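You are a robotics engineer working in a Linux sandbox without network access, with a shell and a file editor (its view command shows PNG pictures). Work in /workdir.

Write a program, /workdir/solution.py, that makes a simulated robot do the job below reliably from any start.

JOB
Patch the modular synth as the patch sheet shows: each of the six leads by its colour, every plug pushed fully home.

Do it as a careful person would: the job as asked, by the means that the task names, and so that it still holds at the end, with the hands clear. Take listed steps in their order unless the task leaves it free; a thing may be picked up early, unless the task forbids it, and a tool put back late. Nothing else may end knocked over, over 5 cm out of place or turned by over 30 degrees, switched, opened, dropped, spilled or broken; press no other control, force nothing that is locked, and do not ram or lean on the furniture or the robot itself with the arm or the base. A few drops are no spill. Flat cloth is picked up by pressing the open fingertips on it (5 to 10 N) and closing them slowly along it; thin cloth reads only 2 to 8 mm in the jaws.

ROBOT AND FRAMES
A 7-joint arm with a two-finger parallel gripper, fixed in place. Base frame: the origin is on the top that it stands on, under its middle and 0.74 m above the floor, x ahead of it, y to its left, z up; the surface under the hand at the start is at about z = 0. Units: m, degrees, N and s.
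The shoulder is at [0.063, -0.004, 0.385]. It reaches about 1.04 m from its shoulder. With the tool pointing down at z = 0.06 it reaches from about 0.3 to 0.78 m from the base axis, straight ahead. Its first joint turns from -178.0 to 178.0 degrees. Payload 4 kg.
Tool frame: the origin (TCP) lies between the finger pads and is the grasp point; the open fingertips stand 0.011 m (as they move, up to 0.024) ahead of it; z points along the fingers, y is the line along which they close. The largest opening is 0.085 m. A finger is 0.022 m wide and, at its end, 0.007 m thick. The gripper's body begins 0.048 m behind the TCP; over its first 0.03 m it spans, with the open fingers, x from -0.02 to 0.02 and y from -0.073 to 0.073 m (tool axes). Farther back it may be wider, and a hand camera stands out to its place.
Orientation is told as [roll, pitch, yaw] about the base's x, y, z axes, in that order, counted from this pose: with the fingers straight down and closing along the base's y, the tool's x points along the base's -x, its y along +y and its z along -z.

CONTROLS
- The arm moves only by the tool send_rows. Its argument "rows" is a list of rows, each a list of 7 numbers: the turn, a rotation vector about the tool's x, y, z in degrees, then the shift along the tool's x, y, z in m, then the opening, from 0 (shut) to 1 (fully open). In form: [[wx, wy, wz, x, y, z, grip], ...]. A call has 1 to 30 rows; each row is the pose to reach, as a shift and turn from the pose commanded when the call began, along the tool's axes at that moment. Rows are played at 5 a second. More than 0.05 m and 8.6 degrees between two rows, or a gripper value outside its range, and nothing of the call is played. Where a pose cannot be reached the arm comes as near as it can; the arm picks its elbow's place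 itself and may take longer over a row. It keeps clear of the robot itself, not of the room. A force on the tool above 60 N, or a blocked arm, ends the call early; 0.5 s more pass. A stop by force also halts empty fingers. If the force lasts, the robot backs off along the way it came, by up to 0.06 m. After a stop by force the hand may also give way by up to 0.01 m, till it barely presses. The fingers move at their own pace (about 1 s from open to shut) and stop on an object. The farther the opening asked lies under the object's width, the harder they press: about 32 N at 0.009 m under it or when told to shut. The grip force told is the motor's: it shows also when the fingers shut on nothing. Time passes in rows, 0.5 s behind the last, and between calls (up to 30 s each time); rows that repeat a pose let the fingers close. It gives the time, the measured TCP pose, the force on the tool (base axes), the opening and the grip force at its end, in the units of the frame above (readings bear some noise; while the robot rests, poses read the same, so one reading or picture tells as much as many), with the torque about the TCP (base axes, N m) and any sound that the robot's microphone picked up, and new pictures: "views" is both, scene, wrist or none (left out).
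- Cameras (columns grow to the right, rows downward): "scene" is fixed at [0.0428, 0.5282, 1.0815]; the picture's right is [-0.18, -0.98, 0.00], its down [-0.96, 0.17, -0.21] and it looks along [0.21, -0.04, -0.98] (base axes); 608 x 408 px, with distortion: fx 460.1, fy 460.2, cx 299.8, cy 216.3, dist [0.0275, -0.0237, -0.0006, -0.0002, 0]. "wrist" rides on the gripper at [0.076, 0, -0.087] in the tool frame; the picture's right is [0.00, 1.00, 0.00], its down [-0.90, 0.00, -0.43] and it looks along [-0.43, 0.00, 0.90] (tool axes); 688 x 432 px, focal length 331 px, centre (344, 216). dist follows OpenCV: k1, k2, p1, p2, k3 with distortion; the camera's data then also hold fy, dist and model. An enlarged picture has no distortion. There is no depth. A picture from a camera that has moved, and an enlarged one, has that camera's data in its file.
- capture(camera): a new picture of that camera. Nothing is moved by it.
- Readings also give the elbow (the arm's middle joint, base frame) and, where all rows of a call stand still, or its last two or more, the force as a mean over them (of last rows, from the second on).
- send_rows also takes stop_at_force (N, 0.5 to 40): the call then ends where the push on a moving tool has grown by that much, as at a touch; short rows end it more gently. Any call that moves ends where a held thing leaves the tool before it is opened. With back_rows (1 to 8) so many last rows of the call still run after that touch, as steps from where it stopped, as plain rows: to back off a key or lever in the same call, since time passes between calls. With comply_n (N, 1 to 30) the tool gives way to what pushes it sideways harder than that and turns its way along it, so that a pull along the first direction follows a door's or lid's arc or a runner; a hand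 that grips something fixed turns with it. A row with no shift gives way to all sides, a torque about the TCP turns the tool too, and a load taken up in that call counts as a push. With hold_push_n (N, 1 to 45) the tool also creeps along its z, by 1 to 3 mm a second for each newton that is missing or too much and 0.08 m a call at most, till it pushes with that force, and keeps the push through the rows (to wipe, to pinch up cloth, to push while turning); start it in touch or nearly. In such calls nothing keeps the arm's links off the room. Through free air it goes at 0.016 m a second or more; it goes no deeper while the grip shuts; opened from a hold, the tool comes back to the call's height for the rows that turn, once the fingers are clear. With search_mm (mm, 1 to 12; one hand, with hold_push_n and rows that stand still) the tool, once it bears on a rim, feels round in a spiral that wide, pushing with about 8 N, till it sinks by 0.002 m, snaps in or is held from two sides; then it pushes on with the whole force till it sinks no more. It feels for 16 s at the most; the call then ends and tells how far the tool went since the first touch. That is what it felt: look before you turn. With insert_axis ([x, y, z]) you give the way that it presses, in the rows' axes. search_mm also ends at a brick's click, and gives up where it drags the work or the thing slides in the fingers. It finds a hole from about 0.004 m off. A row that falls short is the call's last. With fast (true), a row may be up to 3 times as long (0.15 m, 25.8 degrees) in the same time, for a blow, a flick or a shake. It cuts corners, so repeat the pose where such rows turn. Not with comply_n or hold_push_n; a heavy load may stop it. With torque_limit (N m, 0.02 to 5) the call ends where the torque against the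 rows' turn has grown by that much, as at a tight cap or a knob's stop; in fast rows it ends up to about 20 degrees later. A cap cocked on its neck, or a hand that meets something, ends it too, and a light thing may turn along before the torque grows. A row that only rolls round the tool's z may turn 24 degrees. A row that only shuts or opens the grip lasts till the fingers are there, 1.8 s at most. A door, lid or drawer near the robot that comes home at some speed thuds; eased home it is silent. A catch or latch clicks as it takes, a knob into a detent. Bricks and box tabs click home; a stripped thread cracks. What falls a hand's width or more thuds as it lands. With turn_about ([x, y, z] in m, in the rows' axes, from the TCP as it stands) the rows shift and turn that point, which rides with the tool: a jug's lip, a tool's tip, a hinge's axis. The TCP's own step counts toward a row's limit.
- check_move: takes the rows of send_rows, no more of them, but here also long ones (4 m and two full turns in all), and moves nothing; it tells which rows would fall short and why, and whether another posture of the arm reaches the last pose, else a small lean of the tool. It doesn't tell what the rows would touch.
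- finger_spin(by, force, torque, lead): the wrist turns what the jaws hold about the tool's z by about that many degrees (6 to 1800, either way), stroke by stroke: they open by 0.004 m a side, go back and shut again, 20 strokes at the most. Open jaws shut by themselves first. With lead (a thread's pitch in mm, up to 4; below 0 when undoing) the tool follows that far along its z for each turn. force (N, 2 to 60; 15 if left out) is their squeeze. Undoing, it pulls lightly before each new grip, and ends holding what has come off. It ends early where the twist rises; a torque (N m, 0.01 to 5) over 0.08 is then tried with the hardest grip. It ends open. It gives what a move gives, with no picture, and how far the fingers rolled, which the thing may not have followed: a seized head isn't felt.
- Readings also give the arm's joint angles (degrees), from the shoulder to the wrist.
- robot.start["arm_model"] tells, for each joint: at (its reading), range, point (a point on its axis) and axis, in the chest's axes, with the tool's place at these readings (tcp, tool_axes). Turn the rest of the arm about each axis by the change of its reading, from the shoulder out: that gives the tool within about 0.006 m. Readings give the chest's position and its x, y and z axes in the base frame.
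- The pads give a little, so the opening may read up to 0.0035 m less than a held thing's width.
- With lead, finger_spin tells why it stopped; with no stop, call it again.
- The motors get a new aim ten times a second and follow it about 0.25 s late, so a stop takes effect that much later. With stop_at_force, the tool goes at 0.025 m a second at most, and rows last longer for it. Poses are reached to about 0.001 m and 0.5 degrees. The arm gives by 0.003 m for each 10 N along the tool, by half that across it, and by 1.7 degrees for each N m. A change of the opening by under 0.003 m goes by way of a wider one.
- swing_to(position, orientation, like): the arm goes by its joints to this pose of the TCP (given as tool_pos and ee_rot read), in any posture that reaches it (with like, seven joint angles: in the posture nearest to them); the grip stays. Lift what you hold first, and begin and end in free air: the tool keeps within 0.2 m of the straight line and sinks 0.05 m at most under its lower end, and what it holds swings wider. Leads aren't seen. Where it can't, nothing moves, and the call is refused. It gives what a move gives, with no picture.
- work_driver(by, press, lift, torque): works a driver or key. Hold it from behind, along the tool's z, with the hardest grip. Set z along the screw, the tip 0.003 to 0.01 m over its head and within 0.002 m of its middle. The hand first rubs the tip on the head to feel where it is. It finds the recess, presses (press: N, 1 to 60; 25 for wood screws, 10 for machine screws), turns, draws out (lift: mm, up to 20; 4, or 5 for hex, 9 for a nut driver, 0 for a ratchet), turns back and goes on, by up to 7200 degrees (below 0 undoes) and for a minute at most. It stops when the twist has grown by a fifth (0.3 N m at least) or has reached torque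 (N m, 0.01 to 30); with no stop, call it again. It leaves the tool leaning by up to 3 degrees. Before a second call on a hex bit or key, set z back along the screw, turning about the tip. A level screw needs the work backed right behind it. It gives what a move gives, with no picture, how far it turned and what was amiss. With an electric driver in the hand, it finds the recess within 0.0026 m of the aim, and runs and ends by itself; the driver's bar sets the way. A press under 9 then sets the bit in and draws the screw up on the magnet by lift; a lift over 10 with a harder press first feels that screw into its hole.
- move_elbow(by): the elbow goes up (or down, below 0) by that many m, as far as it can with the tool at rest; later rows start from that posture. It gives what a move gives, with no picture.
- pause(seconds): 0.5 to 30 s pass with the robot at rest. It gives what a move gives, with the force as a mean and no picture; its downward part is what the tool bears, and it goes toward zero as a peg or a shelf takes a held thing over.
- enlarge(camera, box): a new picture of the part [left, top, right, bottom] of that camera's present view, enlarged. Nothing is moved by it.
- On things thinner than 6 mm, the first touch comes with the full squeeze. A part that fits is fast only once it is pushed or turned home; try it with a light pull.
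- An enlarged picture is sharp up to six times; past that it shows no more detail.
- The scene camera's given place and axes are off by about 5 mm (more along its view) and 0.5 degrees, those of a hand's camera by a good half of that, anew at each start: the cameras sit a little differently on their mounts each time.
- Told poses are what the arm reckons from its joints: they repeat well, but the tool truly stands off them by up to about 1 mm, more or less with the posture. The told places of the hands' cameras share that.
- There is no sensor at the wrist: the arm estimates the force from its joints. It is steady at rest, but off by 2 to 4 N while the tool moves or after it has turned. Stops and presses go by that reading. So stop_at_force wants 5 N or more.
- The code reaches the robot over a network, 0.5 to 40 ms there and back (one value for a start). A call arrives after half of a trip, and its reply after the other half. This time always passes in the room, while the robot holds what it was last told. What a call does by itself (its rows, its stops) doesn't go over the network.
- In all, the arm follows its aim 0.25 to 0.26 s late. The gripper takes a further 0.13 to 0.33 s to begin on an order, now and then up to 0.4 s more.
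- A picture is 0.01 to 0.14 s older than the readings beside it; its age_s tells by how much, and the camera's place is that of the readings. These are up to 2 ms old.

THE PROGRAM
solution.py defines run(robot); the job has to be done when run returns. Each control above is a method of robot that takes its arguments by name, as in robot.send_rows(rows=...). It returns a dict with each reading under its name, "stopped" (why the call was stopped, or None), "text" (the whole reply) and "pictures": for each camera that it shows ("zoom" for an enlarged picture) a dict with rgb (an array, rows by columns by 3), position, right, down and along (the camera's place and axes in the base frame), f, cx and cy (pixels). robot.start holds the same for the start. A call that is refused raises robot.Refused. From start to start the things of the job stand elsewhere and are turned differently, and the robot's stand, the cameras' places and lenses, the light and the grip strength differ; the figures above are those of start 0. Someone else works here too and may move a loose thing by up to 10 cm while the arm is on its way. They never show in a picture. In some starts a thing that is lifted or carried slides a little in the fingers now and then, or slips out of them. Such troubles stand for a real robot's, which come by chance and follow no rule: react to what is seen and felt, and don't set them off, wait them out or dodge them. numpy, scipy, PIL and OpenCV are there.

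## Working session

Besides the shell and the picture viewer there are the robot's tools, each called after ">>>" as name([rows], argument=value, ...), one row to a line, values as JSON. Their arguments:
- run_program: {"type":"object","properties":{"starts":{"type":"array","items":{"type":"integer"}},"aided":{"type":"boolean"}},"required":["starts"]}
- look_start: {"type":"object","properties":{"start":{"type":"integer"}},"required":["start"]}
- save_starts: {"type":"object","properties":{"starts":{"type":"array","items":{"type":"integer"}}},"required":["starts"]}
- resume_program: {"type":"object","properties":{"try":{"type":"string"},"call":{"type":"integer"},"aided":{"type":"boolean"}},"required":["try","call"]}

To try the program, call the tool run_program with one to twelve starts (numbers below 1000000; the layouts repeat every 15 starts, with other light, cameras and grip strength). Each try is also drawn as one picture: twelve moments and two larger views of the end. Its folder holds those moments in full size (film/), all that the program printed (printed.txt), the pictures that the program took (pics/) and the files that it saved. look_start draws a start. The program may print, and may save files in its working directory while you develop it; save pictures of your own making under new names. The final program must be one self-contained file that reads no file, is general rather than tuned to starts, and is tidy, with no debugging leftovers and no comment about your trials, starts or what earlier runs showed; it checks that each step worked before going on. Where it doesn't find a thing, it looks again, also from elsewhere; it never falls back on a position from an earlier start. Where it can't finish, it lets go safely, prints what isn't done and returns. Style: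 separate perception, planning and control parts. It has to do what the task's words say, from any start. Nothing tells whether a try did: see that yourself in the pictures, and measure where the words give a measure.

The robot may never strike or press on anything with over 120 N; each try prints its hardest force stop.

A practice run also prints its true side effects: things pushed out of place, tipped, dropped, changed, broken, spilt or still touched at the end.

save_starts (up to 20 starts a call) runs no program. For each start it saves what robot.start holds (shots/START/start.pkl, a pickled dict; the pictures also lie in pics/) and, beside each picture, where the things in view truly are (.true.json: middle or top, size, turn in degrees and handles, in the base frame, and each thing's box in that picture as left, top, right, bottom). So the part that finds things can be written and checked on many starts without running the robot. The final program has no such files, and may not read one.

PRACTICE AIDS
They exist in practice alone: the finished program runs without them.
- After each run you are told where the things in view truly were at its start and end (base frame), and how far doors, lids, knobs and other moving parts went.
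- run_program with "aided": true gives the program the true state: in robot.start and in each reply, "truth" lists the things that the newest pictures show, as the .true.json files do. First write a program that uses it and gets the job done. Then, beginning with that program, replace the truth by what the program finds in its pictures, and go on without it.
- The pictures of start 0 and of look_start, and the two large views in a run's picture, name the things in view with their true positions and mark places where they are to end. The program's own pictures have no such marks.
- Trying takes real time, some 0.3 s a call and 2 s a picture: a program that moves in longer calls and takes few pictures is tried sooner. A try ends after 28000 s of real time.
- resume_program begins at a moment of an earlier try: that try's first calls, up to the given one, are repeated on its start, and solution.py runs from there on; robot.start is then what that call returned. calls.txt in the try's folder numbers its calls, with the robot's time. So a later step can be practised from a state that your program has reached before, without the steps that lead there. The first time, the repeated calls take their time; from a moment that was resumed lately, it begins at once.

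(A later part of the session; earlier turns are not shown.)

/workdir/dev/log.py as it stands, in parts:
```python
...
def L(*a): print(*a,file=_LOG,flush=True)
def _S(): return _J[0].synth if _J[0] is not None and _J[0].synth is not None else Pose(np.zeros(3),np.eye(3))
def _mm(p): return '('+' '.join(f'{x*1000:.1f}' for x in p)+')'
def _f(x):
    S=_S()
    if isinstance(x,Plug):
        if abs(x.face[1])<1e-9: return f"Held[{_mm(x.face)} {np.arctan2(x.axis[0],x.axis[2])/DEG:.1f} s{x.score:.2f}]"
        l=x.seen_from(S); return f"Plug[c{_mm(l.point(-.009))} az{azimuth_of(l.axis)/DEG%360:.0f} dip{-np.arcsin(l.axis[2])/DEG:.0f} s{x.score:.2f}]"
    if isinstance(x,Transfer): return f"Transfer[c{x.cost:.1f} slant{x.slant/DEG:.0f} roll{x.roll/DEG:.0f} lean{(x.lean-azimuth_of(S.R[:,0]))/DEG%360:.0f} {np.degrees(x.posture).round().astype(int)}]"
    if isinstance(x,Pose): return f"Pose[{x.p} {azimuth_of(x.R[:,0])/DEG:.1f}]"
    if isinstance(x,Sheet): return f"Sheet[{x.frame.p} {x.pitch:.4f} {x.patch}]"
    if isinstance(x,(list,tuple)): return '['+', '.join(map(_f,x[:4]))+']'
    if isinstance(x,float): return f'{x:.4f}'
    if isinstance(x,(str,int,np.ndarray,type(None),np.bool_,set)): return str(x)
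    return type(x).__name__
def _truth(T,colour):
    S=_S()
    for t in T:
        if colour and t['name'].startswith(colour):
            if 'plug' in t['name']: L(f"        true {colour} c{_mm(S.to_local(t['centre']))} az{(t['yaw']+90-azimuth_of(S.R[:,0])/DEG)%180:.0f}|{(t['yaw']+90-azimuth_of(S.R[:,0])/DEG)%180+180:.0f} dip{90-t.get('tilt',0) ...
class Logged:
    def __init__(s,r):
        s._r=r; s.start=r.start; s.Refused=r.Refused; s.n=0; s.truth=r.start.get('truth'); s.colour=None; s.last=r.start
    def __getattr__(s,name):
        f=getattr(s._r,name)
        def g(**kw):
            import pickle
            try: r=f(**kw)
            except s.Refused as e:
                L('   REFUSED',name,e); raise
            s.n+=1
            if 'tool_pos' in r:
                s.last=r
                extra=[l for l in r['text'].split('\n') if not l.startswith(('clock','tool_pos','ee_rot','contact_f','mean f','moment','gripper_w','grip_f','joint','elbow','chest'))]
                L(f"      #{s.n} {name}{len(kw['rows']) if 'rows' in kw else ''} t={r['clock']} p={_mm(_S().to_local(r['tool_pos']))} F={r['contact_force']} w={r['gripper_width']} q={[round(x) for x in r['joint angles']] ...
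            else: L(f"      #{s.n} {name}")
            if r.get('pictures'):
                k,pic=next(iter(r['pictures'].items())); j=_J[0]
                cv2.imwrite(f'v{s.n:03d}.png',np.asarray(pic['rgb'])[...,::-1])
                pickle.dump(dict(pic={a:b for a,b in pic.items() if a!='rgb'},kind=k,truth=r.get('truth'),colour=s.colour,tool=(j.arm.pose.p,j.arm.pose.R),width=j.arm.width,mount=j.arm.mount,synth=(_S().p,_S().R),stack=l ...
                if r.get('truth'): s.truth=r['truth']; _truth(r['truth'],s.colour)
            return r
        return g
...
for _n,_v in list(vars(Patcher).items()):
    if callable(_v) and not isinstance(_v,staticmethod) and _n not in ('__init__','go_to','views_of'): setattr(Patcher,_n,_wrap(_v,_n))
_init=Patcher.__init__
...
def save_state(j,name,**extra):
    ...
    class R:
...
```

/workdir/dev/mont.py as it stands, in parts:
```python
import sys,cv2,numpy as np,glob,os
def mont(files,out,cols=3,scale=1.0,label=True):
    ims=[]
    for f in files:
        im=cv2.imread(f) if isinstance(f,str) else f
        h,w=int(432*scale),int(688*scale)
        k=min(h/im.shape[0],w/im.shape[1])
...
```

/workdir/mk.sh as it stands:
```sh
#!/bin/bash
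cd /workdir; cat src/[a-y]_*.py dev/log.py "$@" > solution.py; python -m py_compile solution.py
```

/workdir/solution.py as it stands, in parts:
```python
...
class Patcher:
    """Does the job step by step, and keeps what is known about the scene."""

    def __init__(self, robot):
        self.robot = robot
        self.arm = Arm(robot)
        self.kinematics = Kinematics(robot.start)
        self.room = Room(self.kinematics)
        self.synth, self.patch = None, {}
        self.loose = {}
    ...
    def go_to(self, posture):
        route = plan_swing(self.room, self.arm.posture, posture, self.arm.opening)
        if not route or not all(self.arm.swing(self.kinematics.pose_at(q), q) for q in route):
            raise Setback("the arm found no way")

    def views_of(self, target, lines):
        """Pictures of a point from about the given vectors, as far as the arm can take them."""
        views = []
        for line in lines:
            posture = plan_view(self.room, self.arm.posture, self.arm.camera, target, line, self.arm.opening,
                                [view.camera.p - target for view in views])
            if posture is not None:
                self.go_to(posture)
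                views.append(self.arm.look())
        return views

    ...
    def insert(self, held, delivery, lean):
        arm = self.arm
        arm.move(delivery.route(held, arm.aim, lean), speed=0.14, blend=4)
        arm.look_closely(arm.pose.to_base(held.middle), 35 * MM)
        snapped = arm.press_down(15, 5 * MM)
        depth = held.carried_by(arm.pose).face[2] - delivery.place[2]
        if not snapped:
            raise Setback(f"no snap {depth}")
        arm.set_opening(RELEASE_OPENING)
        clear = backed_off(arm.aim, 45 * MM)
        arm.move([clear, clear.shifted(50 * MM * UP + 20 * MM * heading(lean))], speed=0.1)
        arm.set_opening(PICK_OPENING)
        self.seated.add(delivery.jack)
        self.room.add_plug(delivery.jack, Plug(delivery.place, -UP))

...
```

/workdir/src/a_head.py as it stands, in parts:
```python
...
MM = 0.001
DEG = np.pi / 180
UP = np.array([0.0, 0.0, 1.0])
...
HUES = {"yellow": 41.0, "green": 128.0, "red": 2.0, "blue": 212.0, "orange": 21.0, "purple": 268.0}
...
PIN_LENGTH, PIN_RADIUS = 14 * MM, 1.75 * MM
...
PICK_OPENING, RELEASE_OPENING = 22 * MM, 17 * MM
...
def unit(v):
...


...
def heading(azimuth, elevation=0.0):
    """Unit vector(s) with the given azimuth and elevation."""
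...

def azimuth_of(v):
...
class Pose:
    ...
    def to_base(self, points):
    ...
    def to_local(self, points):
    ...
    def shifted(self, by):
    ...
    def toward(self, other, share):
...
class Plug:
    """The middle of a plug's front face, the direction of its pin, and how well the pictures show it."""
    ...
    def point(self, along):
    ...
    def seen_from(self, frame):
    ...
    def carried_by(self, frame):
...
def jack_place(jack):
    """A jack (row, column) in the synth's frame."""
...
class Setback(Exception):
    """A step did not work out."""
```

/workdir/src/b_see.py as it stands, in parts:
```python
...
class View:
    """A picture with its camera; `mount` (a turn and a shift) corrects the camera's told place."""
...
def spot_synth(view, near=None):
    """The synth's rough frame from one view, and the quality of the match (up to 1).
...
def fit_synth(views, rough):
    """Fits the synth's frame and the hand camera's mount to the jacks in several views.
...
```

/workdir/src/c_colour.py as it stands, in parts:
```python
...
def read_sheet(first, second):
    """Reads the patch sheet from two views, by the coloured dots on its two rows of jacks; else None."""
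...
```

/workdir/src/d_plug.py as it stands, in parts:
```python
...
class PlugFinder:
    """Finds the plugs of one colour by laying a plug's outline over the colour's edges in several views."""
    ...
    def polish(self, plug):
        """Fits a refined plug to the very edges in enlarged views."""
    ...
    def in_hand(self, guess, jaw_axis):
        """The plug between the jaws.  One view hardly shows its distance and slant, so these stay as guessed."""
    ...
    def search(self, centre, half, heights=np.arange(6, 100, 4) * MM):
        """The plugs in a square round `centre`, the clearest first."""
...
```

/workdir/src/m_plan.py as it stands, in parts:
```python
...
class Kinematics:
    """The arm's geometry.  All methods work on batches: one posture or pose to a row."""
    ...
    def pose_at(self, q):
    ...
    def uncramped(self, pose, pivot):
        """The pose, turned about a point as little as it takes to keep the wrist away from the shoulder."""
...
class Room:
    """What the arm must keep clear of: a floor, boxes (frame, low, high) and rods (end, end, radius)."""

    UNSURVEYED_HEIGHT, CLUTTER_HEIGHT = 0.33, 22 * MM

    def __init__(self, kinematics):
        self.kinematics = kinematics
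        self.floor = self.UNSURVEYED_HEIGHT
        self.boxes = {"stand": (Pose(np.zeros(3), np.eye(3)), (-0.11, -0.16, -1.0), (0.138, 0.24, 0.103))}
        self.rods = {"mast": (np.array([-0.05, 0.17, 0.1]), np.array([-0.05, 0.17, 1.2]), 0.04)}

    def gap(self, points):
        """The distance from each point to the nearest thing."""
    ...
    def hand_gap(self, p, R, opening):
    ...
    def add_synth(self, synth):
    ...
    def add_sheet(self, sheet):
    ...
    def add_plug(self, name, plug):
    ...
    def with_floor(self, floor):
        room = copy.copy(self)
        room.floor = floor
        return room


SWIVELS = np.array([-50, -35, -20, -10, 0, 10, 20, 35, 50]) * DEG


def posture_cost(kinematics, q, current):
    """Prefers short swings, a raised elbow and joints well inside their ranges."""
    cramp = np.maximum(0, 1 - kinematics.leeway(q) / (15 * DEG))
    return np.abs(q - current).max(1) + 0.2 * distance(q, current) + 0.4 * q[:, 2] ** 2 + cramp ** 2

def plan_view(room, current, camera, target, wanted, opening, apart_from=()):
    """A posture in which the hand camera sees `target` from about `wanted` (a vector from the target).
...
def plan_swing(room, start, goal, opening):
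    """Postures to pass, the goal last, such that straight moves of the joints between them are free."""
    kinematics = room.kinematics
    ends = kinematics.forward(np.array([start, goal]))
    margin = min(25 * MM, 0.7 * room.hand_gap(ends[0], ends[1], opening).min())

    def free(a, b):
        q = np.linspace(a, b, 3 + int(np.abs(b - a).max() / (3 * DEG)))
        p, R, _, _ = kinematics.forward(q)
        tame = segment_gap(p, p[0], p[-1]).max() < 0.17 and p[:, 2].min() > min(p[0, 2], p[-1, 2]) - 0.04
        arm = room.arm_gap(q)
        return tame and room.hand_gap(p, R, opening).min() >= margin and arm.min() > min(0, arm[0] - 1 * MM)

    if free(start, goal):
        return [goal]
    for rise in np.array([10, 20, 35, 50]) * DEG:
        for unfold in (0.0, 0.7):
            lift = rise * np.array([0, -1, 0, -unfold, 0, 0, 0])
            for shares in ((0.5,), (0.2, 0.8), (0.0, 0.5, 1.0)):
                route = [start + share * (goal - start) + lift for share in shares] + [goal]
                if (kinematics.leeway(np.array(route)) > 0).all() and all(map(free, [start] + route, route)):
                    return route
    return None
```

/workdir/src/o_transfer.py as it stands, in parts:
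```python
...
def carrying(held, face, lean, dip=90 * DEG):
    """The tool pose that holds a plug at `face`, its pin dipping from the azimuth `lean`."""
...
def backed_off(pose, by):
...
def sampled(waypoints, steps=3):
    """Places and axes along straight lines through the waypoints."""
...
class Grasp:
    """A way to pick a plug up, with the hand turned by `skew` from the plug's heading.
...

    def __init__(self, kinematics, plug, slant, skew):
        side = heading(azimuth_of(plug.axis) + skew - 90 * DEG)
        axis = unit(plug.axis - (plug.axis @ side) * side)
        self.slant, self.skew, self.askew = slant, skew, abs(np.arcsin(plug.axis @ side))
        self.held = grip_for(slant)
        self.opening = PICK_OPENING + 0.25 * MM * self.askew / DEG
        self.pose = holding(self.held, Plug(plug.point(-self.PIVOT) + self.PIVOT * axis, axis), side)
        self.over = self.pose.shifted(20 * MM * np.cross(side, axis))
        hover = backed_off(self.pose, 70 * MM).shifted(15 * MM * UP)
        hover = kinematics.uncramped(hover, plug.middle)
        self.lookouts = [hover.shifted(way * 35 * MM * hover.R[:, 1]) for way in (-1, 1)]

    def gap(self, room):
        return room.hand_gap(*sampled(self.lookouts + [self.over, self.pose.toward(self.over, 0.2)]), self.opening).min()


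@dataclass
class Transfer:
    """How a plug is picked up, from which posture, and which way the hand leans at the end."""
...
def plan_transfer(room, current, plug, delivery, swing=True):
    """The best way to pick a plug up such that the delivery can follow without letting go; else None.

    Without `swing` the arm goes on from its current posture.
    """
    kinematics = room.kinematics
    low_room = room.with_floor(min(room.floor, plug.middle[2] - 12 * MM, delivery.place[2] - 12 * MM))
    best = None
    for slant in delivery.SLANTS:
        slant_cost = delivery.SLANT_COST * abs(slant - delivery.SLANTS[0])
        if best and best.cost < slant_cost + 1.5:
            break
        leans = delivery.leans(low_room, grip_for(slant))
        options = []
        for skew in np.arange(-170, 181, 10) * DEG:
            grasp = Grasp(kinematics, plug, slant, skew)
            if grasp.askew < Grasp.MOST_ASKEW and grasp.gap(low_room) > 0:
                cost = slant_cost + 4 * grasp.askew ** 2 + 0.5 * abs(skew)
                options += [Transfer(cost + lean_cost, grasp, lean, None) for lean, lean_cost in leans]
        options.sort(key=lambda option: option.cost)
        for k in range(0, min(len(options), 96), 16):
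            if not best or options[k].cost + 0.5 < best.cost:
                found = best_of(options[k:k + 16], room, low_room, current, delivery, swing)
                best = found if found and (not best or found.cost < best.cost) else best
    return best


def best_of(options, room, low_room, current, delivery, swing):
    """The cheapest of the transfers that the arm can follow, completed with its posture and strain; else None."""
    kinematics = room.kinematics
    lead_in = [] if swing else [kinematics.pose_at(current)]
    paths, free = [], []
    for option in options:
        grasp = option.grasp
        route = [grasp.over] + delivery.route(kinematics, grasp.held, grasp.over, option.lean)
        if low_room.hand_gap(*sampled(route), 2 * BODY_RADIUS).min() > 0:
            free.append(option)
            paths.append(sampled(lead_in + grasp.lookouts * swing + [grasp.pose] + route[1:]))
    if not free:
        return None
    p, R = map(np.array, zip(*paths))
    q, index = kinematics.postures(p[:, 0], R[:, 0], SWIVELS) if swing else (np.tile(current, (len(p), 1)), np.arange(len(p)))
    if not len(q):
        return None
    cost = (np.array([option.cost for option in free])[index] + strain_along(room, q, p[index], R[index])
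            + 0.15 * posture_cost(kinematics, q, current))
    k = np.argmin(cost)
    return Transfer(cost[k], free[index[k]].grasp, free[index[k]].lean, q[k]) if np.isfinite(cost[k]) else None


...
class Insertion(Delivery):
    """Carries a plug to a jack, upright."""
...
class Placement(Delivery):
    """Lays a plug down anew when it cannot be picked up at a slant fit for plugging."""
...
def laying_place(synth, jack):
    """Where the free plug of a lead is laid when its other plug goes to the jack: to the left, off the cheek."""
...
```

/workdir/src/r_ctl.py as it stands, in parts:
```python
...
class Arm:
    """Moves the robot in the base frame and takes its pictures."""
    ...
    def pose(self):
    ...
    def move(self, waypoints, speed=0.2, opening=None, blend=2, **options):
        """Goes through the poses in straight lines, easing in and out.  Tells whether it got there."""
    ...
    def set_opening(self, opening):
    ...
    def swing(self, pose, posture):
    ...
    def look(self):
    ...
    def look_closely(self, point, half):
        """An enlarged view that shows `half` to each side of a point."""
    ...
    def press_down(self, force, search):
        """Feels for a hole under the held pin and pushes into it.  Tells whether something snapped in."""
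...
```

```bash
cd /workdir && python - <<'EOF'
s=open('src/o_transfer.py').read()
s=s.replace("def __init__(self, kinematics, plug, slant, skew):","def __init__(self, room, plug, slant, skew):")
s=s.replace("""        hover = kinematics.uncramped(hover, plug.middle)
""","""        hover = room.kinematics.uncramped(hover, plug.middle)
""")
s=s.replace("""for way in (-1, 1)]

    def gap(self, room):
        return room.hand_gap(*sampled(self.lookouts + [self.over, self.pose.toward(self.over, 0.2)]), self.opening).min()
""","""for way in (-1, 1)]
        entry = self.lookouts[0].shifted(max(room.CRUISE_HEIGHT - hover.p[2], 0) * UP)
        self.entry = room.kinematics.uncramped(entry, entry.p)

    def gap(self, room):
        way = [self.entry, *self.lookouts, self.over, self.pose.toward(self.over, 0.2)]
        return room.hand_gap(*sampled(way), self.opening).min()
""")
s=s.replace("Grasp(kinematics, plug","Grasp(room, plug").replace("lead_in + grasp.lookouts * swing + [grasp.pose]","(lead_in or [grasp.entry, *grasp.lookouts]) + [grasp.pose]")
s=s.replace('''    """
    kinematics = room.kinematics
    low_room''','''    """
    low_room''')
open('src/o_transfer.py','w').write(s)
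s=open('src/m_plan.py').read()
s=s.replace("    UNSURVEYED_HEIGHT, CLUTTER_HEIGHT = 0.33, 22 * MM\n","    UNSURVEYED_HEIGHT, CLUTTER_HEIGHT, LOOP_HEIGHT, CRUISE_HEIGHT = 0.33, 22 * MM, 0.11, 0.21\n")
s=s.replace('''        room.floor = floor
        return room
''','''        room.floor = floor
        return room

    def with_loops(self):
        """The room with the space over the panel shut off, where the leads stand in loops."""
        room = copy.copy(self)
        if "panel" in self.boxes:
            synth, low, high = self.boxes["panel"]
            room.boxes = dict(self.boxes, loops=(synth, np.subtract(low, 40 * MM), np.add(high, (40 * MM, 0, self.LOOP_HEIGHT))))
        return room
''')
open('src/m_plan.py','w').write(s)
EOF
cat > src/t_job.py <<'EOF'
# ----------------------------------------------------------------------------------------------------
# The job
# ----------------------------------------------------------------------------------------------------

class Patcher:
    """Does the job step by step, and keeps what is known about the scene."""

    MOST_TRIES = 6

    def __init__(self, robot):
        self.robot = robot
        self.arm = Arm(robot)
        self.kinematics = Kinematics(robot.start)
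        self.room = Room(self.kinematics)
        self.synth, self.patch = None, {}
        self.loose = {}
        self.expected = {}
        self.seated = set()

    def go_to(self, posture):
        route = plan_swing(self.room.with_loops(), self.arm.posture, posture, self.arm.opening)
        if not route or not all(self.arm.swing(self.kinematics.pose_at(q), q) for q in route):
            raise Setback("the arm found no way")

    def rise(self, back=0.0):
        """Draws the hand back along its fingers, and then up over the leads."""
        clear = backed_off(self.arm.aim, back)
        high = clear.shifted(max(Room.CRUISE_HEIGHT - clear.p[2], 0) * UP)
        self.arm.move([self.kinematics.uncramped(pose, pose.p) for pose in (clear, high)], speed=0.12)

    def views_of(self, target, lines, half=None):
        """Pictures of a point from about the given vectors, as far as the arm can take them."""
        views = []
        for line in lines:
            posture = plan_view(self.room.with_loops(), self.arm.posture, self.arm.camera, target, line, self.arm.opening,
                                [view.camera.p - target for view in views])
            if posture is not None:
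                self.go_to(posture)
                views.append(self.arm.look_closely(target, half) if half else self.arm.look())
        return views

    def survey(self):
        arm, room = self.arm, self.room
        rough, _ = spot_synth(View(self.robot.start["pictures"]["scene"]))
        arm.move([arm.aim.shifted(max(0.38 - arm.aim.p[2], 0) * UP)], opening=PICK_OPENING)
        u, v = rough.R[:, 0], rough.R[:, 1]
        views = self.views_of(rough.to_base([0.03, 0.3, 0.05]), [0.4 * UP - 0.25 * v + side * u for side in (-0.1, 0.1)])
        sheet = read_sheet(*views)
        self.patch = sheet.patch
        room.add_sheet(sheet)
        room.add_synth(rough)
        room.floor = room.CLUTTER_HEIGHT
        views = self.views_of(rough.to_base([0.126, 0.02, 0]), [0.25 * unit(w) for w in (UP, UP + 0.7 * v, UP - 0.7 * u)])
        self.synth, arm.mount, miss = fit_synth(views, rough)
        room.add_synth(self.synth)
        centre = self.synth.to_base([-0.2, 0.17, -0.04])
        views = self.views_of(centre, [0.3 * unit(UP + side * u) for side in (0.25, -0.25)])
        for colour in HUES:
            plugs = self.believable(PlugFinder(views, colour).search(centre, 0.2, np.arange(6, 24, 4) * MM))
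            self.expected[colour] = centre
            if plugs:
                self.loose[colour] = plugs[0]

    def believable(self, plugs, least_score=0.15):
        """Those of the plugs that show well and lie neither inside a known thing nor where a plug is seated."""
        room = self.room.with_floor(0.0)
        return [plug for plug in plugs
                if plug.score > least_score and room.gap(plug.point(np.array([-5, -12, -20]) * MM)).min() > 0]

    def locate(self, colour):
        u, v = self.synth.R[:, 0], self.synth.R[:, 1]
        centre = self.expected[colour]
        views = self.views_of(centre, [0.25 * unit(UP + 0.3 * v + side * u) for side in (0.3, -0.3)], 0.11)
        return self.believable(PlugFinder(views, colour).search(centre, 0.11))

    def look_at_plug(self, colour, plug, grasp):
        views = []
        for lookout in grasp.lookouts:
            self.arm.move([lookout], opening=grasp.opening)
            views.append(self.arm.look_closely(plug.middle, 50 * MM))
        finder = PlugFinder(views, colour)
        plugs = self.believable(finder.search(plug.middle, 40 * MM), 0.2)
        if not plugs:
            raise Setback(f"the {colour} plug is not where it was")
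        return finder.polish(plugs[0])

    def look_at_grip(self, colour, held):
        """The plug in the tool frame as the jaws now hold it."""
        arm = self.arm
        if not 9 * MM < arm.width < 12.5 * MM:
            raise Setback(f"the jaws do not hold the {colour} plug")
        guess = held.carried_by(arm.pose)
        view = arm.look_closely(guess.middle, 35 * MM)
        return PlugFinder([view], colour).in_hand(guess, arm.pose.R[:, 1]).seen_from(arm.pose)

    def pick(self, colour, plug, plan, delivery):
        arm, room = self.arm, self.room
        self.go_to(plan.posture)
        plug = self.look_at_plug(colour, plug, plan.grasp)
        plan = plan_transfer(room, arm.posture, plug, delivery, swing=False)
        if plan is None:
            self.loose[colour] = plug
            raise Setback(f"the {colour} plug needs another posture")
        grasp = plan.grasp
        arm.move([grasp.over], speed=0.12, opening=grasp.opening)
        arm.move([grasp.pose.shifted(-0.7 * MM * UP)], speed=0.025, stop_at_force=12)
        arm.aim = arm.pose
        held = grasp.held.carried_by(grasp.pose).seen_from(arm.pose)
        arm.set_opening(0.0)
        arm.move([grasp.over], speed=0.1)
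        return self.look_at_grip(colour, Plug(held.face * [1, 0, 1], unit(held.axis * [1, 0, 1]))), plan.lean

    def insert(self, colour, held, delivery, lean):
        arm = self.arm
        arm.move(delivery.route(self.kinematics, held, arm.aim, lean), speed=0.14, blend=4)
        held = self.look_at_grip(colour, held)
        arm.move([carrying(held, delivery.place + (PIN_LENGTH + 3 * MM) * UP, lean)], speed=0.05)
        snapped = arm.press_down(15, 5 * MM)
        depth = held.carried_by(arm.pose).face[2] - delivery.place[2]
        if not snapped:
            raise RuntimeError(f"no snap {depth}")
        self.seated.add(delivery.jack)
        self.room.add_plug(delivery.jack, Plug(delivery.place, -UP))
        arm.set_opening(RELEASE_OPENING)
        self.rise(55 * MM)
        return depth

    def set_down(self, held, delivery, lean):
        arm = self.arm
        arm.move(delivery.route(self.kinematics, held, arm.aim, lean), speed=0.14, blend=4)
        arm.move([arm.aim.shifted(-4 * MM * UP)], speed=0.025, stop_at_force=10)
        arm.set_opening(RELEASE_OPENING)
        self.rise()

    def move_plug(self, colour, jack, anchor):
        """Takes a loose plug of the lead to the jack, or else lays it down where that can be done next."""
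        laid = laying_place(self.synth, max(self.patch[colour], key=lambda jack: jack[1]))
        plugs = [self.loose.pop(colour)] if colour in self.loose else self.locate(colour)
        deliveries = Insertion(self.synth, jack, anchor, laid), Placement(self.synth, laid.face, anchor, laid)
        for delivery, plug in itertools.product(deliveries, plugs[:1]):
            plan = plan_transfer(self.room, self.arm.posture, plug, delivery)
            if plan:
                break
        else:
            raise Setback(f"no {colour} plug can be picked up")
        self.expected[colour] = plug.middle
        held, lean = self.pick(colour, plug, plan, delivery)
        self.expected[colour] = laid.middle
        if isinstance(delivery, Insertion):
            self.insert(colour, held, delivery, lean)
        else:
            self.set_down(held, delivery, lean)

    def patch_lead(self, colour):
        jacks = sorted(self.patch[colour], key=lambda jack: -jack[1])
        for _ in range(self.MOST_TRIES):
            free = [jack for jack in jacks if jack not in self.seated]
            anchors = [self.synth.to_base(jack_place(jack)) for jack in jacks if jack in self.seated]
            if not free:
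                return
            try:
                self.move_plug(colour, free[0], anchors[0] if anchors else None)
            except Setback as setback:
                print("Setback:", setback)
                self.arm.set_opening(PICK_OPENING)
                self.rise()


EOF
python - <<'EOF'
s=open('/workdir/dev/log.py').read()
s=s.replace("""if abs(x.face[1])<1e-9: return f"Held[{_mm(x.face)} {np.arctan2(x.axis[0],x.axis[2])/DEG:.1f} s{x.score:.2f}]\"""","""if np.linalg.norm(x.face)<0.07: return f"Held[c{_mm(x.point(-.009))} pitch{np.arctan2(x.axis[0],x.axis[2])/DEG:.1f} yaw{np.arcsin(x.axis[1])/DEG:.1f} s{x.score:.2f}]\"""")
s=s.replace("slant{x.slant/DEG:.0f} roll{x.roll/DEG:.0f}","slant{x.grasp.slant/DEG:.0f} skew{x.grasp.skew/DEG:.0f}")
a=s.index("def _truth"); b=s.index("class Logged")
s=s[:a]+'''def _truth(T,colour):
    S=_S(); tool=_J[0].arm.pose
    for t in T:
        if colour and t['name']==colour+' patch plug':
            c=tool.to_local(t['centre']); dip=90-t.get('tilt',0); extra=''
            if np.linalg.norm(c)<0.06:
                A=[heading((t['yaw']+90+k)*DEG,-dip*DEG)@tool.R for k in (0,180)]
                extra=f"tool c{_mm(c)} "+' | '.join(f"pitch{np.arctan2(a[0],a[2])/DEG:.1f} yaw{np.arcsin(a[1])/DEG:.1f}" for a in A if a[0]>-0.2)
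            elif dip>85 and abs(S.to_local(t['centre'])[2]-0.009)<0.002 and 'locate' not in _STACK: continue
            L(f"        true {colour} c{_mm(S.to_local(t['centre']))} az{(t['yaw']+90-azimuth_of(S.R[:,0])/DEG)%180:.0f}|{(t['yaw']+90-azimuth_of(S.R[:,0])/DEG)%180+180:.0f} dip{dip}",extra)
'''+s[b:]
s=s.replace("('__init__','go_to','views_of')","('__init__','go_to','views_of','rise')")
open('/workdir/dev/log.py','w').write(s)
EOF
cat > dev/e7.py <<'EOF'
def run(robot):
    j=Patcher(robot); j.survey()
    for c in ('orange','purple','blue','red','green','yellow'):
        save_state(j,c)
        j.patch_lead(c)
        j.robot.colour=None
        j.views_of(j.synth.to_base([0.15,0.02,0.03]),[0.3*unit(UP-0.5*j.synth.R[:,0])])
        if not set(j.patch[c])<=j.seated: break
EOF
./mk.sh dev/e7.py
```

```text
(no output)
```

>>> run_program(starts=[0,1,2], aided=true)

```text
start 0: the program crashed; ended at 223 s after 109 calls; force stops 0; side effects: rack purple cable a is still touched; picture: runs/011_start0/film.png
truly, at the start (base frame, m): yellow patch lead middle [0.293, 0.401, 0.012]; yellow patch plug middle [0.161, 0.417, 0.014], turned -97.0 degrees; yellow patch plug middle [0.425, 0.384, 0.014], turned -97.0 degrees; green patch lead middle [0.298, 0.44, 0.012]; green patch plug middle [0.166, 0.457, 0.014], turned -97.0 degrees; green patch plug middle [0.43, 0.424, 0.014], turned -97.0 degrees; red patch lead middle [0.303, 0.48, 0.012]; red patch plug middle [0.171, 0.497, 0.014], turned -97.0 degrees; red patch plug middle [0.435, 0.464, 0.014], turned -97.0 degrees; blue patch lead middle [0.308, 0.52, 0.012]; blue patch plug middle [0.176, 0.536, 0.014], turned -97.0 degrees; blue patch plug middle [0.44, 0.503, 0.014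], turned -97.0 degrees; orange patch lead middle [0.313, 0.56, 0.012]; orange patch plug middle [0.181, 0.576, 0.014], turned -97.0 degrees; orange patch plug middle [0.445, 0.543, 0.014], turned -97.0 degrees; purple patch lead middle [0.318, 0.599, 0.012]
truly, at the end (base frame, m): yellow patch lead middle [0.293, 0.401, 0.012]; yellow patch plug middle [0.161, 0.417, 0.014], turned -97.0 degrees; yellow patch plug middle [0.425, 0.384, 0.014], turned -97.0 degrees; green patch lead middle [0.298, 0.44, 0.012]; green patch plug middle [0.166, 0.457, 0.014], turned -97.0 degrees; green patch plug middle [0.43, 0.424, 0.014], turned -97.0 degrees; red patch lead middle [0.303, 0.48, 0.012]; red patch plug middle [0.171, 0.497, 0.014], turned -97.0 degrees; red patch plug middle [0.435, 0.464, 0.014], turned -97.0 degrees; blue patch lead middle [0.308, 0.52, 0.012]; blue patch plug middle [0.176, 0.536, 0.014], turned -97.0 degrees; blue patch plug middle [0.44, 0.503, 0.014], turned -97.0 degrees; orange patch lead middle [0.26, 0.082, 0.106]; orange patch plug middle [0.271, 0.107, 0.064], turned 121.0 degrees; orange patch plug middle [0.311, 0.079, 0.064], turned -107.0 degrees; purple patch lead middle [0.264, 0.095, 0.128]
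Setback: no orange plug can be picked up
Setback: the orange plug needs another posture
Traceback (most recent call last):
  File "solution.py", line 1410, in run
    j.patch_lead(c)
    ~~~~~~~~~~~~^^^
  File "solution.py", line 1365, in g
    try: r=f(*a,**k)
           ~^^^^^^^^
  File "solution.py", line 1301, in patch_lead
    self.move_plug(colour, free[0], anchors[0] if anchors else None)
    ~~~~~~~~~~~~~~^^^^^^^^^^^^^^^^^^^^^^^^^^^^^^^^^^^^^^^^^^^^^^^^^^
  File "solution.py", line 1365, in g
    try: r=f(*a,**k)
           ~^^^^^^^^
  File "solution.py", line 1289, in move_plug
    self.insert(colour, held, delivery, lean)
    ~~~~~~~~~~~^^^^^^^^^^^^^^^^^^^^^^^^^^^^^^
  File "solution.py", line 1365, in g
    try: r=f(*a,**k)
           ~^^^^^^^^
  File "solution.py", line 1260, in insert
    raise RuntimeError(f"no snap {depth}")
RuntimeError: no snap 0.008911538003909501

start 1: the program ran to its end; ended at 127 s after 76 calls; force stops 0; side effects: none; picture: runs/011_start1/film.png
truly, at the start (base frame, m): yellow patch lead middle [0.322, 0.339, 0.012]; yellow patch plug middle [0.189, 0.338, 0.014], turned -90.0 degrees; yellow patch plug middle [0.455, 0.34, 0.014], turned -90.0 degrees; green patch lead middle [0.322, 0.379, 0.012]; green patch plug middle [0.188, 0.378, 0.014], turned -90.0 degrees; green patch plug middle [0.454, 0.38, 0.014], turned -90.0 degrees; red patch lead middle [0.321, 0.419, 0.012]; red patch plug middle [0.188, 0.418, 0.014], turned -90.0 degrees; red patch plug middle [0.454, 0.42, 0.014], turned -90.0 degrees; blue patch lead middle [0.321, 0.459, 0.012]; blue patch plug middle [0.188, 0.458, 0.014], turned -90.0 degrees; blue patch plug middle [0.454, 0.46, 0.014], turned -90.0 degrees; orange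 patch lead middle [0.321, 0.499, 0.012]; orange patch plug middle [0.188, 0.498, 0.014], turned -90.0 degrees; orange patch plug middle [0.454, 0.5, 0.014], turned -90.0 degrees; purple patch lead middle [0.32, 0.539, 0.012]
truly, at the end (base frame, m): yellow patch lead middle [0.322, 0.339, 0.012]; yellow patch plug middle [0.189, 0.338, 0.014], turned -90.0 degrees; yellow patch plug middle [0.455, 0.34, 0.014], turned -90.0 degrees; green patch lead middle [0.322, 0.379, 0.012]; green patch plug middle [0.188, 0.378, 0.014], turned -90.0 degrees; green patch plug middle [0.454, 0.38, 0.014], turned -90.0 degrees; red patch lead middle [0.321, 0.419, 0.012]; red patch plug middle [0.188, 0.418, 0.014], turned -90.0 degrees; red patch plug middle [0.454, 0.42, 0.014], turned -90.0 degrees; blue patch lead middle [0.321, 0.459, 0.012]; blue patch plug middle [0.188, 0.458, 0.014], turned -90.0 degrees; blue patch plug middle [0.454, 0.46, 0.014], turned -90.0 degrees; orange patch lead middle [0.272, 0.061, 0.081]; orange patch plug middle [0.266, 0.181, 0.061], turned 168.0 degrees; orange patch plug middle [0.319, -0.012, 0.064], turned -109.0 degrees; purple patch lead middle [0.32, 0.539, 0.012]
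Setback: the jaws do not hold the orange plug
Setback: no orange plug can be picked up
Setback: no orange plug can be picked up
Setback: the arm found no way
Setback: no orange plug can be picked up

start 2: the program crashed; ended at 8 s after 5 calls; force stops 0; side effects: none; picture: runs/011_start2/film.png
truly, at the start (base frame, m): yellow patch lead middle [0.297, 0.437, 0.012]; yellow patch plug middle [0.165, 0.453, 0.014], turned -97.0 degrees; yellow patch plug middle [0.429, 0.42, 0.014], turned -97.0 degrees; green patch lead middle [0.302, 0.476, 0.012]; green patch plug middle [0.17, 0.493, 0.014], turned -97.0 degrees; green patch plug middle [0.434, 0.46, 0.014], turned -97.0 degrees; red patch lead middle [0.307, 0.516, 0.012]; red patch plug middle [0.175, 0.532, 0.014], turned -97.0 degrees; red patch plug middle [0.439, 0.499, 0.014], turned -97.0 degrees; blue patch lead middle [0.312, 0.556, 0.012]; blue patch plug middle [0.18, 0.572, 0.014], turned -97.0 degrees; blue patch plug middle [0.444, 0.539, 0.014], turned -97.0 degrees; orange patch lead middle [0.317, 0.595, 0.012]; orange patch plug middle [0.185, 0.612, 0.014], turned -97.0 degrees; orange patch plug middle [0.449, 0.579, 0.014], turned -97.0 degrees; purple patch lead middle [0.322, 0.635, 0.012]
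truly, at the end (base frame, m): yellow patch lead middle [0.297, 0.437, 0.012]; yellow patch plug middle [0.165, 0.453, 0.014], turned -97.0 degrees; yellow patch plug middle [0.429, 0.42, 0.014], turned -97.0 degrees; green patch lead middle [0.302, 0.476, 0.012]; green patch plug middle [0.17, 0.493, 0.014], turned -97.0 degrees; green patch plug middle [0.434, 0.46, 0.014], turned -97.0 degrees; red patch lead middle [0.307, 0.516, 0.012]; red patch plug middle [0.175, 0.532, 0.014], turned -97.0 degrees; red patch plug middle [0.439, 0.499, 0.014], turned -97.0 degrees; blue patch lead middle [0.312, 0.556, 0.012]; blue patch plug middle [0.18, 0.572, 0.014], turned -97.0 degrees; blue patch plug middle [0.444, 0.539, 0.014], turned -97.0 degrees; orange patch lead middle [0.317, 0.595, 0.012]; orange patch plug middle [0.185, 0.612, 0.014], turned -97.0 degrees; orange patch plug middle [0.449, 0.579, 0.014], turned -97.0 degrees; purple patch lead middle [0.322, 0.635, 0.012]
Traceback (most recent call last):
  File "solution.py", line 1407, in run
    j=Patcher(robot); j.survey()
                      ~~~~~~~~^^
  File "solution.py", line 1365, in g
    try: r=f(*a,**k)
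           ~^^^^^^^^
  File "solution.py", line 1188, in survey
    self.patch = sheet.patch
                 ^^^^^^^^^^^
AttributeError: 'NoneType' object has no attribute 'patch'
```

```bash
cd /workdir; cat > lg.sh <<'EOF'
#!/bin/bash
# condensed log: drops plain motion lines
for r in "$@"; do echo "=== $r"; grep -vE '^ +#[0-9]+ (send_rows|swing_to).*\]$|^ +#[0-9]+ (enlarge|capture)$|^ +(pick|move_plug|patch_lead|locate) .*-> ' /workdir/runs/$r/log.txt | uniq | sed -E 's/ F=\[[^]]*\]//; s/ q=\[[^]]*\]//; s/the tool went since the first touch//; s/^ +/ /; s/ [0-9.]+s$//' | cut -c1-${W:-190}; done
EOF
chmod +x lg.sh; ./lg.sh 011_start0 011_start1
```

```text
=== 011_start0
 read_sheet -> Sheet[[0.5655 0.4513 0.0913] 0.0387 {'yellow': ((0, 0), (1, 2)), 'green': ((0, 1), (1, 4)), 'red': ((0, 3), (1, 6)), 'blue': ((0, 4), (1, 7)), 'orange': ((0, 7), (1, 8)), 'pur
 fit_synth -> [Pose[[0.2726 0.3032 0.0547] -90.4], [-0.0009  0.0018  0.0007  0.0005  0.0007  0.0021], 0.0751]
 believable -> [Plug[c(-82.7 152.3 -41.8) az82 dip4 s0.34], Plug[c(-83.1 137.9 -50.7) az281 dip43 s0.18]]
 believable -> [Plug[c(-122.2 156.7 -41.1) az83 dip3 s0.28]]
 believable -> [Plug[c(-161.4 161.6 -40.5) az81 dip6 s0.25]]
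 believable -> [Plug[c(-201.5 165.9 -40.5) az83 dip4 s0.34]]
 believable -> [Plug[c(-241.0 171.0 -39.4) az82 dip-3 s0.31]]
 believable -> [Plug[c(-280.1 175.2 -39.0) az81 dip-3 s0.25]]
 survey -> None
SAVED orange call 17
 plan_transfer -> Transfer[c1.5 slant30 skew0 lean60 [  82   68  -11   61   74   83 -129]]
 true orange c(-272.2 -93.5 -40.7) az83|263 dip0 
 true orange c(-241.0 170.8 -40.7) az83|263 dip0 
 true orange c(-272.2 -93.5 -40.7) az83|263 dip0 
 true orange c(-241.0 170.8 -40.7) az83|263 dip0 
 believable -> [Plug[c(-240.0 172.0 -40.9) az85 dip-1 s0.50]]
 look_at_plug orange -> Plug[c(-240.3 172.5 -40.8) az83 dip1 s0.49]
 plan_transfer -> Transfer[c0.7 slant30 skew0 lean60 [  85   76   -6   74   75   74 -149]]
 true orange c(-272.2 -92.5 -39.7) az84|264 dip0 
 true orange c(-241.0 170.8 -20.7) az83|263 dip0 tool c(-3.3 -0.7 25.5) pitch30.7 yaw0.1
 look_at_grip orange -> Held[c(-2.8 0.1 26.8) pitch29.9 yaw1.4 s0.50]
 true orange c(74.2 6.0 5.3) az137|317 dip0 
 true orange c(223.9 39.0 29.3) az71|251 dip89 tool c(-3.6 0.4 25.0) pitch30.9 yaw1.3 | pitch28.9 yaw1.7
 look_at_grip orange -> Held[c(-3.4 0.2 25.9) pitch29.9 yaw1.6 s0.55]
 #32 send_rows10 t=63.6 p=(233.1 54.1 29.1) w=0.0106 : [0.0009, -0.0004, -0.0063] heard: snap stopped in row 10: it sank and bears again, or is held from two sides; the commanded pose is now
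 insert orange -> -0.0002
 true orange c(73.2 4.0 6.3) az135|315 dip0 
 true orange c(224.9 40.0 9.3) az72|252 dip89 
 true orange c(73.2 4.0 6.3) az135|315 dip0 
 true orange c(224.9 40.0 9.3) az72|252 dip89 
 believable -> []
 move_plug SETBACK no orange plug can be picked up
 true orange c(73.2 4.0 6.3) az135|315 dip0 
 true orange c(224.9 40.0 9.3) az72|252 dip89 
 true orange c(73.2 4.0 6.3) az135|315 dip0 
 true orange c(224.9 40.0 9.3) az72|252 dip89 
 believable -> [Plug[c(71.0 7.6 5.7) az265 dip75 s0.18]]
 plan_transfer -> Transfer[c0.8 slant30 skew-40 lean135 [ 53  24 -24 127  36  47  31]]
 true orange c(73.2 4.0 6.3) az135|315 dip0 
 believable -> [Plug[c(72.3 3.8 5.8) az134 dip2 s0.50], Plug[c(65.7 -2.8 17.5) az220 dip-57 s0.34]]
 look_at_plug orange -> Plug[c(73.1 4.7 4.8) az134 dip1 s0.49]
 plan_transfer -> None
 pick SETBACK the orange plug needs another posture
 move_plug SETBACK the orange plug needs another posture
 plan_transfer -> Transfer[c5.2 slant30 skew50 lean135 [-62  68 -55 135  -3  33 117]]
 true orange c(73.2 4.0 6.3) az135|315 dip0 
 believable -> [Plug[c(71.5 4.6 5.5) az133 dip-3 s0.53]]
 look_at_plug orange -> Plug[c(71.2 4.5 4.9) az135 dip-0 s0.53]
 plan_transfer -> Transfer[c4.2 slant30 skew50 lean135 [-58  78 -50 130   4  20 116]]
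 true orange c(62.2 0.9 23.3) az172|352 dip0 tool c(0.5 3.0 33.7) pitch29.4 yaw12.6
 look_at_grip orange -> Held[c(1.5 2.9 34.9) pitch30.0 yaw12.2 s0.60]
 true orange c(196.2 -1.2 30.3) az121|301 dip90 tool c(0.5 2.2 34.0) pitch30.1 yaw12.1 | pitch30.1 yaw12.1
 look_at_grip orange -> Held[c(1.0 2.5 34.0) pitch30.0 yaw11.6 s0.57]
 #68 send_rows10 t=127.4 p=(186.3 14.6 38.6) w=0.0095 : [0.0006, 0.0006, -0.0061] heard: snap stopped in row 10: it sank and bears again, or is held from two sides; the commanded pose is now
 insert orange -> 0.0001
SAVED purple call 72
 plan_transfer -> Transfer[c1.3 slant30 skew0 lean60 [  83   74  -10   47   73   86 -121]]
 believable -> [Plug[c(-279.5 176.4 -40.3) az82 dip5 s0.30]]
 look_at_plug purple -> Plug[c(-280.1 176.6 -40.3) az83 dip-0 s0.25]
 plan_transfer -> Transfer[c0.8 slant30 skew0 lean60 [  85   79   -6   64   74   76 -142]]
 look_at_grip purple -> Held[c(-2.4 0.1 27.0) pitch29.9 yaw1.2 s0.30]
 look_at_grip purple -> Held[c(-2.8 -0.2 26.3) pitch29.9 yaw1.1 s0.31]
 #87 send_rows10 t=166.8 p=(260.7 54.5 29.8) w=0.0106 : [0.0011, 0.0001, -0.0065] heard: snap stopped in row 10: it sank and bears again, or is held from two sides; the commanded pose is now
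 insert purple -> -0.0002
 believable -> [Plug[c(118.4 57.2 8.0) az101 dip17 s0.27]]
 plan_transfer -> Transfer[c3.5 slant30 skew-30 lean135 [  58   38  -34  129 -114  -67   15]]
 believable -> [Plug[c(119.9 57.6 6.0) az100 dip22 s0.33]]
 look_at_plug purple -> Plug[c(119.6 57.9 6.5) az100 dip17 s0.33]
 plan_transfer -> Transfer[c3.2 slant30 skew-30 lean135 [  66   46  -29  142 -103  -60  -10]]
 look_at_grip purple -> Held[c(-1.1 0.4 28.7) pitch30.1 yaw0.6 s0.36]
 look_at_grip purple -> Held[c(-1.7 0.8 27.6) pitch30.1 yaw1.6 s0.37]
=== 011_start1
 read_sheet -> Sheet[[0.5798 0.4128 0.0864] 0.0390 {'yellow': ((0, 0), (1, 2)), 'green': ((0, 1), (1, 4)), 'red': ((0, 3), (1, 6)), 'blue': ((0, 4), (1, 7)), 'orange': ((0, 7), (1, 8)), 'pur
 fit_synth -> [Pose[[0.2861 0.2116 0.0566] -91.9], [ 0.0033  0.0002 -0.0005 -0.0011 -0.0002 -0.0045], 0.0654]
 believable -> [Plug[c(-133.2 165.1 -42.8) az93 dip1 s0.27]]
 believable -> [Plug[c(-171.8 163.4 -40.9) az91 dip2 s0.21]]
 believable -> [Plug[c(-211.7 161.7 -40.7) az90 dip5 s0.20]]
 believable -> [Plug[c(-252.0 160.5 -41.5) az92 dip5 s0.29]]
 believable -> [Plug[c(-292.5 158.9 -41.3) az93 dip1 s0.29]]
 believable -> [Plug[c(-331.4 157.7 -40.3) az96 dip11 s0.18]]
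 survey -> None
SAVED orange call 16
 plan_transfer -> Transfer[c1.4 slant30 skew0 lean45 [ 63  64 -40  88 -82 -90  39]]
 true orange c(-283.0 -107.4 -42.6) az92|272 dip0 
 true orange c(-293.7 158.4 -42.6) az92|272 dip0 
 true orange c(-283.0 -107.4 -42.6) az92|272 dip0 
 true orange c(-293.7 158.4 -42.6) az92|272 dip0 
 believable -> [Plug[c(-293.5 157.7 -39.5) az94 dip-7 s0.31]]
 look_at_plug orange -> Plug[c(-294.0 158.8 -41.1) az92 dip-1 s0.29]
 plan_transfer -> Transfer[c1.0 slant30 skew0 lean60 [ 63  74 -32  99 -75 -86  19]]
 true orange c(-283.0 -106.4 -42.6) az93|273 dip0 
 true orange c(-293.7 158.4 -22.6) az92|272 dip0 tool c(-4.3 0.1 26.8) pitch29.2 yaw0.2
 look_at_grip orange -> Held[c(-2.6 0.1 26.4) pitch30.2 yaw-0.4 s0.38]
 true orange c(70.5 5.2 3.4) az140|320 dip0 
 true orange c(223.5 38.3 26.4) az73|253 dip89 tool c(-3.6 0.1 27.1) pitch31.1 yaw-0.5 | pitch29.1 yaw-0.0
 look_at_grip orange -> Held[c(-3.2 0.0 25.4) pitch30.2 yaw-0.9 s0.42]
 #32 send_rows10 t=63.2 p=(231.7 54.4 28.2) w=0.0108 : [0.0008, -0.0001, -0.0129] heard: snap stopped in row 10: it sank and bears again, or is held from two sides; the commanded pose is now
 insert orange -> -0.0007
 true orange c(31.3 -19.1 4.4) az170|350 dip0 
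 true orange c(222.4 40.2 7.4) az73|253 dip89 
 true orange c(31.3 -19.1 4.4) az170|350 dip0 
 true orange c(222.4 40.2 7.4) az73|253 dip89 
 believable -> [Plug[c(27.6 -14.9 7.2) az252 dip55 s0.29]]
 plan_transfer -> Transfer[c1.1 slant30 skew0 lean135 [  6  18 -31 134  10  33 116]]
 true orange c(31.3 -19.1 4.4) az170|350 dip0 
 believable -> [Plug[c(27.4 -19.3 11.0) az86 dip70 s0.43]]
 look_at_plug orange -> Plug[c(27.2 -19.2 11.0) az85 dip70 s0.42]
 plan_transfer -> Transfer[c0.8 slant30 skew0 lean135 [ 21  28 -24 127  14  30 105]]
 look_at_grip SETBACK the jaws do not hold the orange plug
 pick SETBACK the jaws do not hold the orange plug
 move_plug SETBACK the jaws do not hold the orange plug
 true orange c(31.3 -19.1 4.4) az170|350 dip0 
 true orange c(222.4 40.2 7.4) az73|253 dip89 
 true orange c(31.3 -19.1 4.4) az170|350 dip0 
 true orange c(222.4 40.2 7.4) az73|253 dip89 
 believable -> []
 move_plug SETBACK no orange plug can be picked up
 true orange c(31.3 -19.1 4.4) az170|350 dip0 
 true orange c(222.4 40.2 7.4) az73|253 dip89 
 true orange c(31.3 -19.1 4.4) az170|350 dip0 
 true orange c(222.4 40.2 7.4) az73|253 dip89 
 believable -> []
 move_plug SETBACK no orange plug can be picked up
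 true orange c(31.3 -19.1 4.4) az170|350 dip0 
 true orange c(222.4 40.2 7.4) az73|253 dip89 
 true orange c(31.3 -19.1 4.4) az170|350 dip0 
 true orange c(222.4 40.2 7.4) az73|253 dip89 
 believable -> [Plug[c(31.1 -17.7 4.8) az166 dip-7 s0.38]]
 plan_transfer -> Transfer[c2.4 slant34 skew10 lean135 [-81  75 -49 135   1  41 125]]
 pick SETBACK the arm found no way
 move_plug SETBACK the arm found no way
 true orange c(31.3 -19.1 4.4) az170|350 dip0 
 true orange c(222.4 40.2 7.4) az73|253 dip89 
 true orange c(31.3 -19.1 4.4) az170|350 dip0 
 true orange c(222.4 40.2 7.4) az73|253 dip89 
 believable -> []
 move_plug SETBACK no orange plug can be picked up
```

```bash
cd /workdir; ls runs/011_start0/v*.png runs/011_start1/v*.png | tr '\n' ' ' | sed 's/runs\/011_//g'; tail -12 runs/011_start0/log.txt | cut -c1-330; R=runs/011_start0; python dev/mont.py 4 0.8 $(ls $R/v*.png | tail -n +12) ; cp tmp/m.png tmp/m1.png; python dev/mont.py 4 0.8 $(ls runs/011_start1/v*.png | tail -n +12 | head -8)
```

```text
start0/v003.png start0/v005.png start0/v007.png start0/v009.png start0/v012.png start0/v015.png start0/v017.png start0/v020.png start0/v022.png start0/v027.png start0/v030.png start0/v036.png start0/v038.png start0/v042.png start0/v044.png start0/v047.png start0/v049.png start0/v057.png start0/v059.png start0/v064.png start0/v066.png start0/v072.png start0/v075.png start0/v077.png start0/v082.png start0/v085.png start0/v091.png start0/v093.png start0/v098.png start0/v100.png start0/v105.png start0/v107.png start1/v003.png start1/v005.png start1/v007.png start1/v009.png start1/v011.png start1/v014.png start1/v016.png start1/v020.png start1/v022.png start1/v027.png start1/v030.png start1/v036.png start1/v038.png start1/v042.png start1/v044.png start1/v052.png start1/v054.png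 start1/v058.png start1/v060.png start1/v064.png start1/v066.png start1/v070.png start1/v072.png start1/v076.png       #101 send_rows6 t=194.1 p=(120.4 48.6 47.5) F=[0.7, -1.7, -0.5] w=0.0296 q=[58, 55, -21, 140, -82, -59, -16]
      #102 send_rows7 t=196.1 p=(117.8 42.6 28.0) F=[1.7, 0.2, -0.5] w=0.0296 q=[60, 59, -21, 140, -80, -60, -20]
      #103 send_rows1 t=197.6 p=(117.8 42.5 27.9) F=[1.6, 0.2, -0.7] w=0.0106 q=[60, 59, -21, 140, -80, -60, -20]
      #104 send_rows4 t=198.9 p=(119.7 48.9 47.4) F=[-0.1, -0.1, -1.5] w=0.0106 q=[58, 55, -22, 140, -82, -59, -16]
      #105 enlarge
    look_at_grip purple -> Held[c(-1.1 0.4 28.7) pitch30.1 yaw0.6 s0.36] 0.1s
   pick purple -> [Held[c(-1.1 0.4 28.7) pitch30.1 yaw0.6 s0.36], 0.7784] 1.6s
      #106 send_rows21 t=204.0 p=(129.4 10.4 52.9) F=[1.5, 1.2, -1.4] w=0.0106 q=[2, 72, -65, 107, -127, -79, 131]
      #107 enlarge
    look_at_grip purple -> Held[c(-1.7 0.8 27.6) pitch30.1 yaw1.6 s0.37] 0.1s
      #108 send_rows3 t=205.2 p=(129.0 10.5 49.2) F=[2.5, 1.2, -1.5] w=0.0106 q=[2, 73, -65, 107, -127, -79, 132]
      #109 send_rows10 t=222.6 p=(133.9 10.3 41.1) F=[4.1, -1.0, 6.5] w=0.0106 q=[2, 73, -64, 108, -126, -77, 131] the tool went since the first touch: [-0.0009, -0.005, -0.0038]
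```

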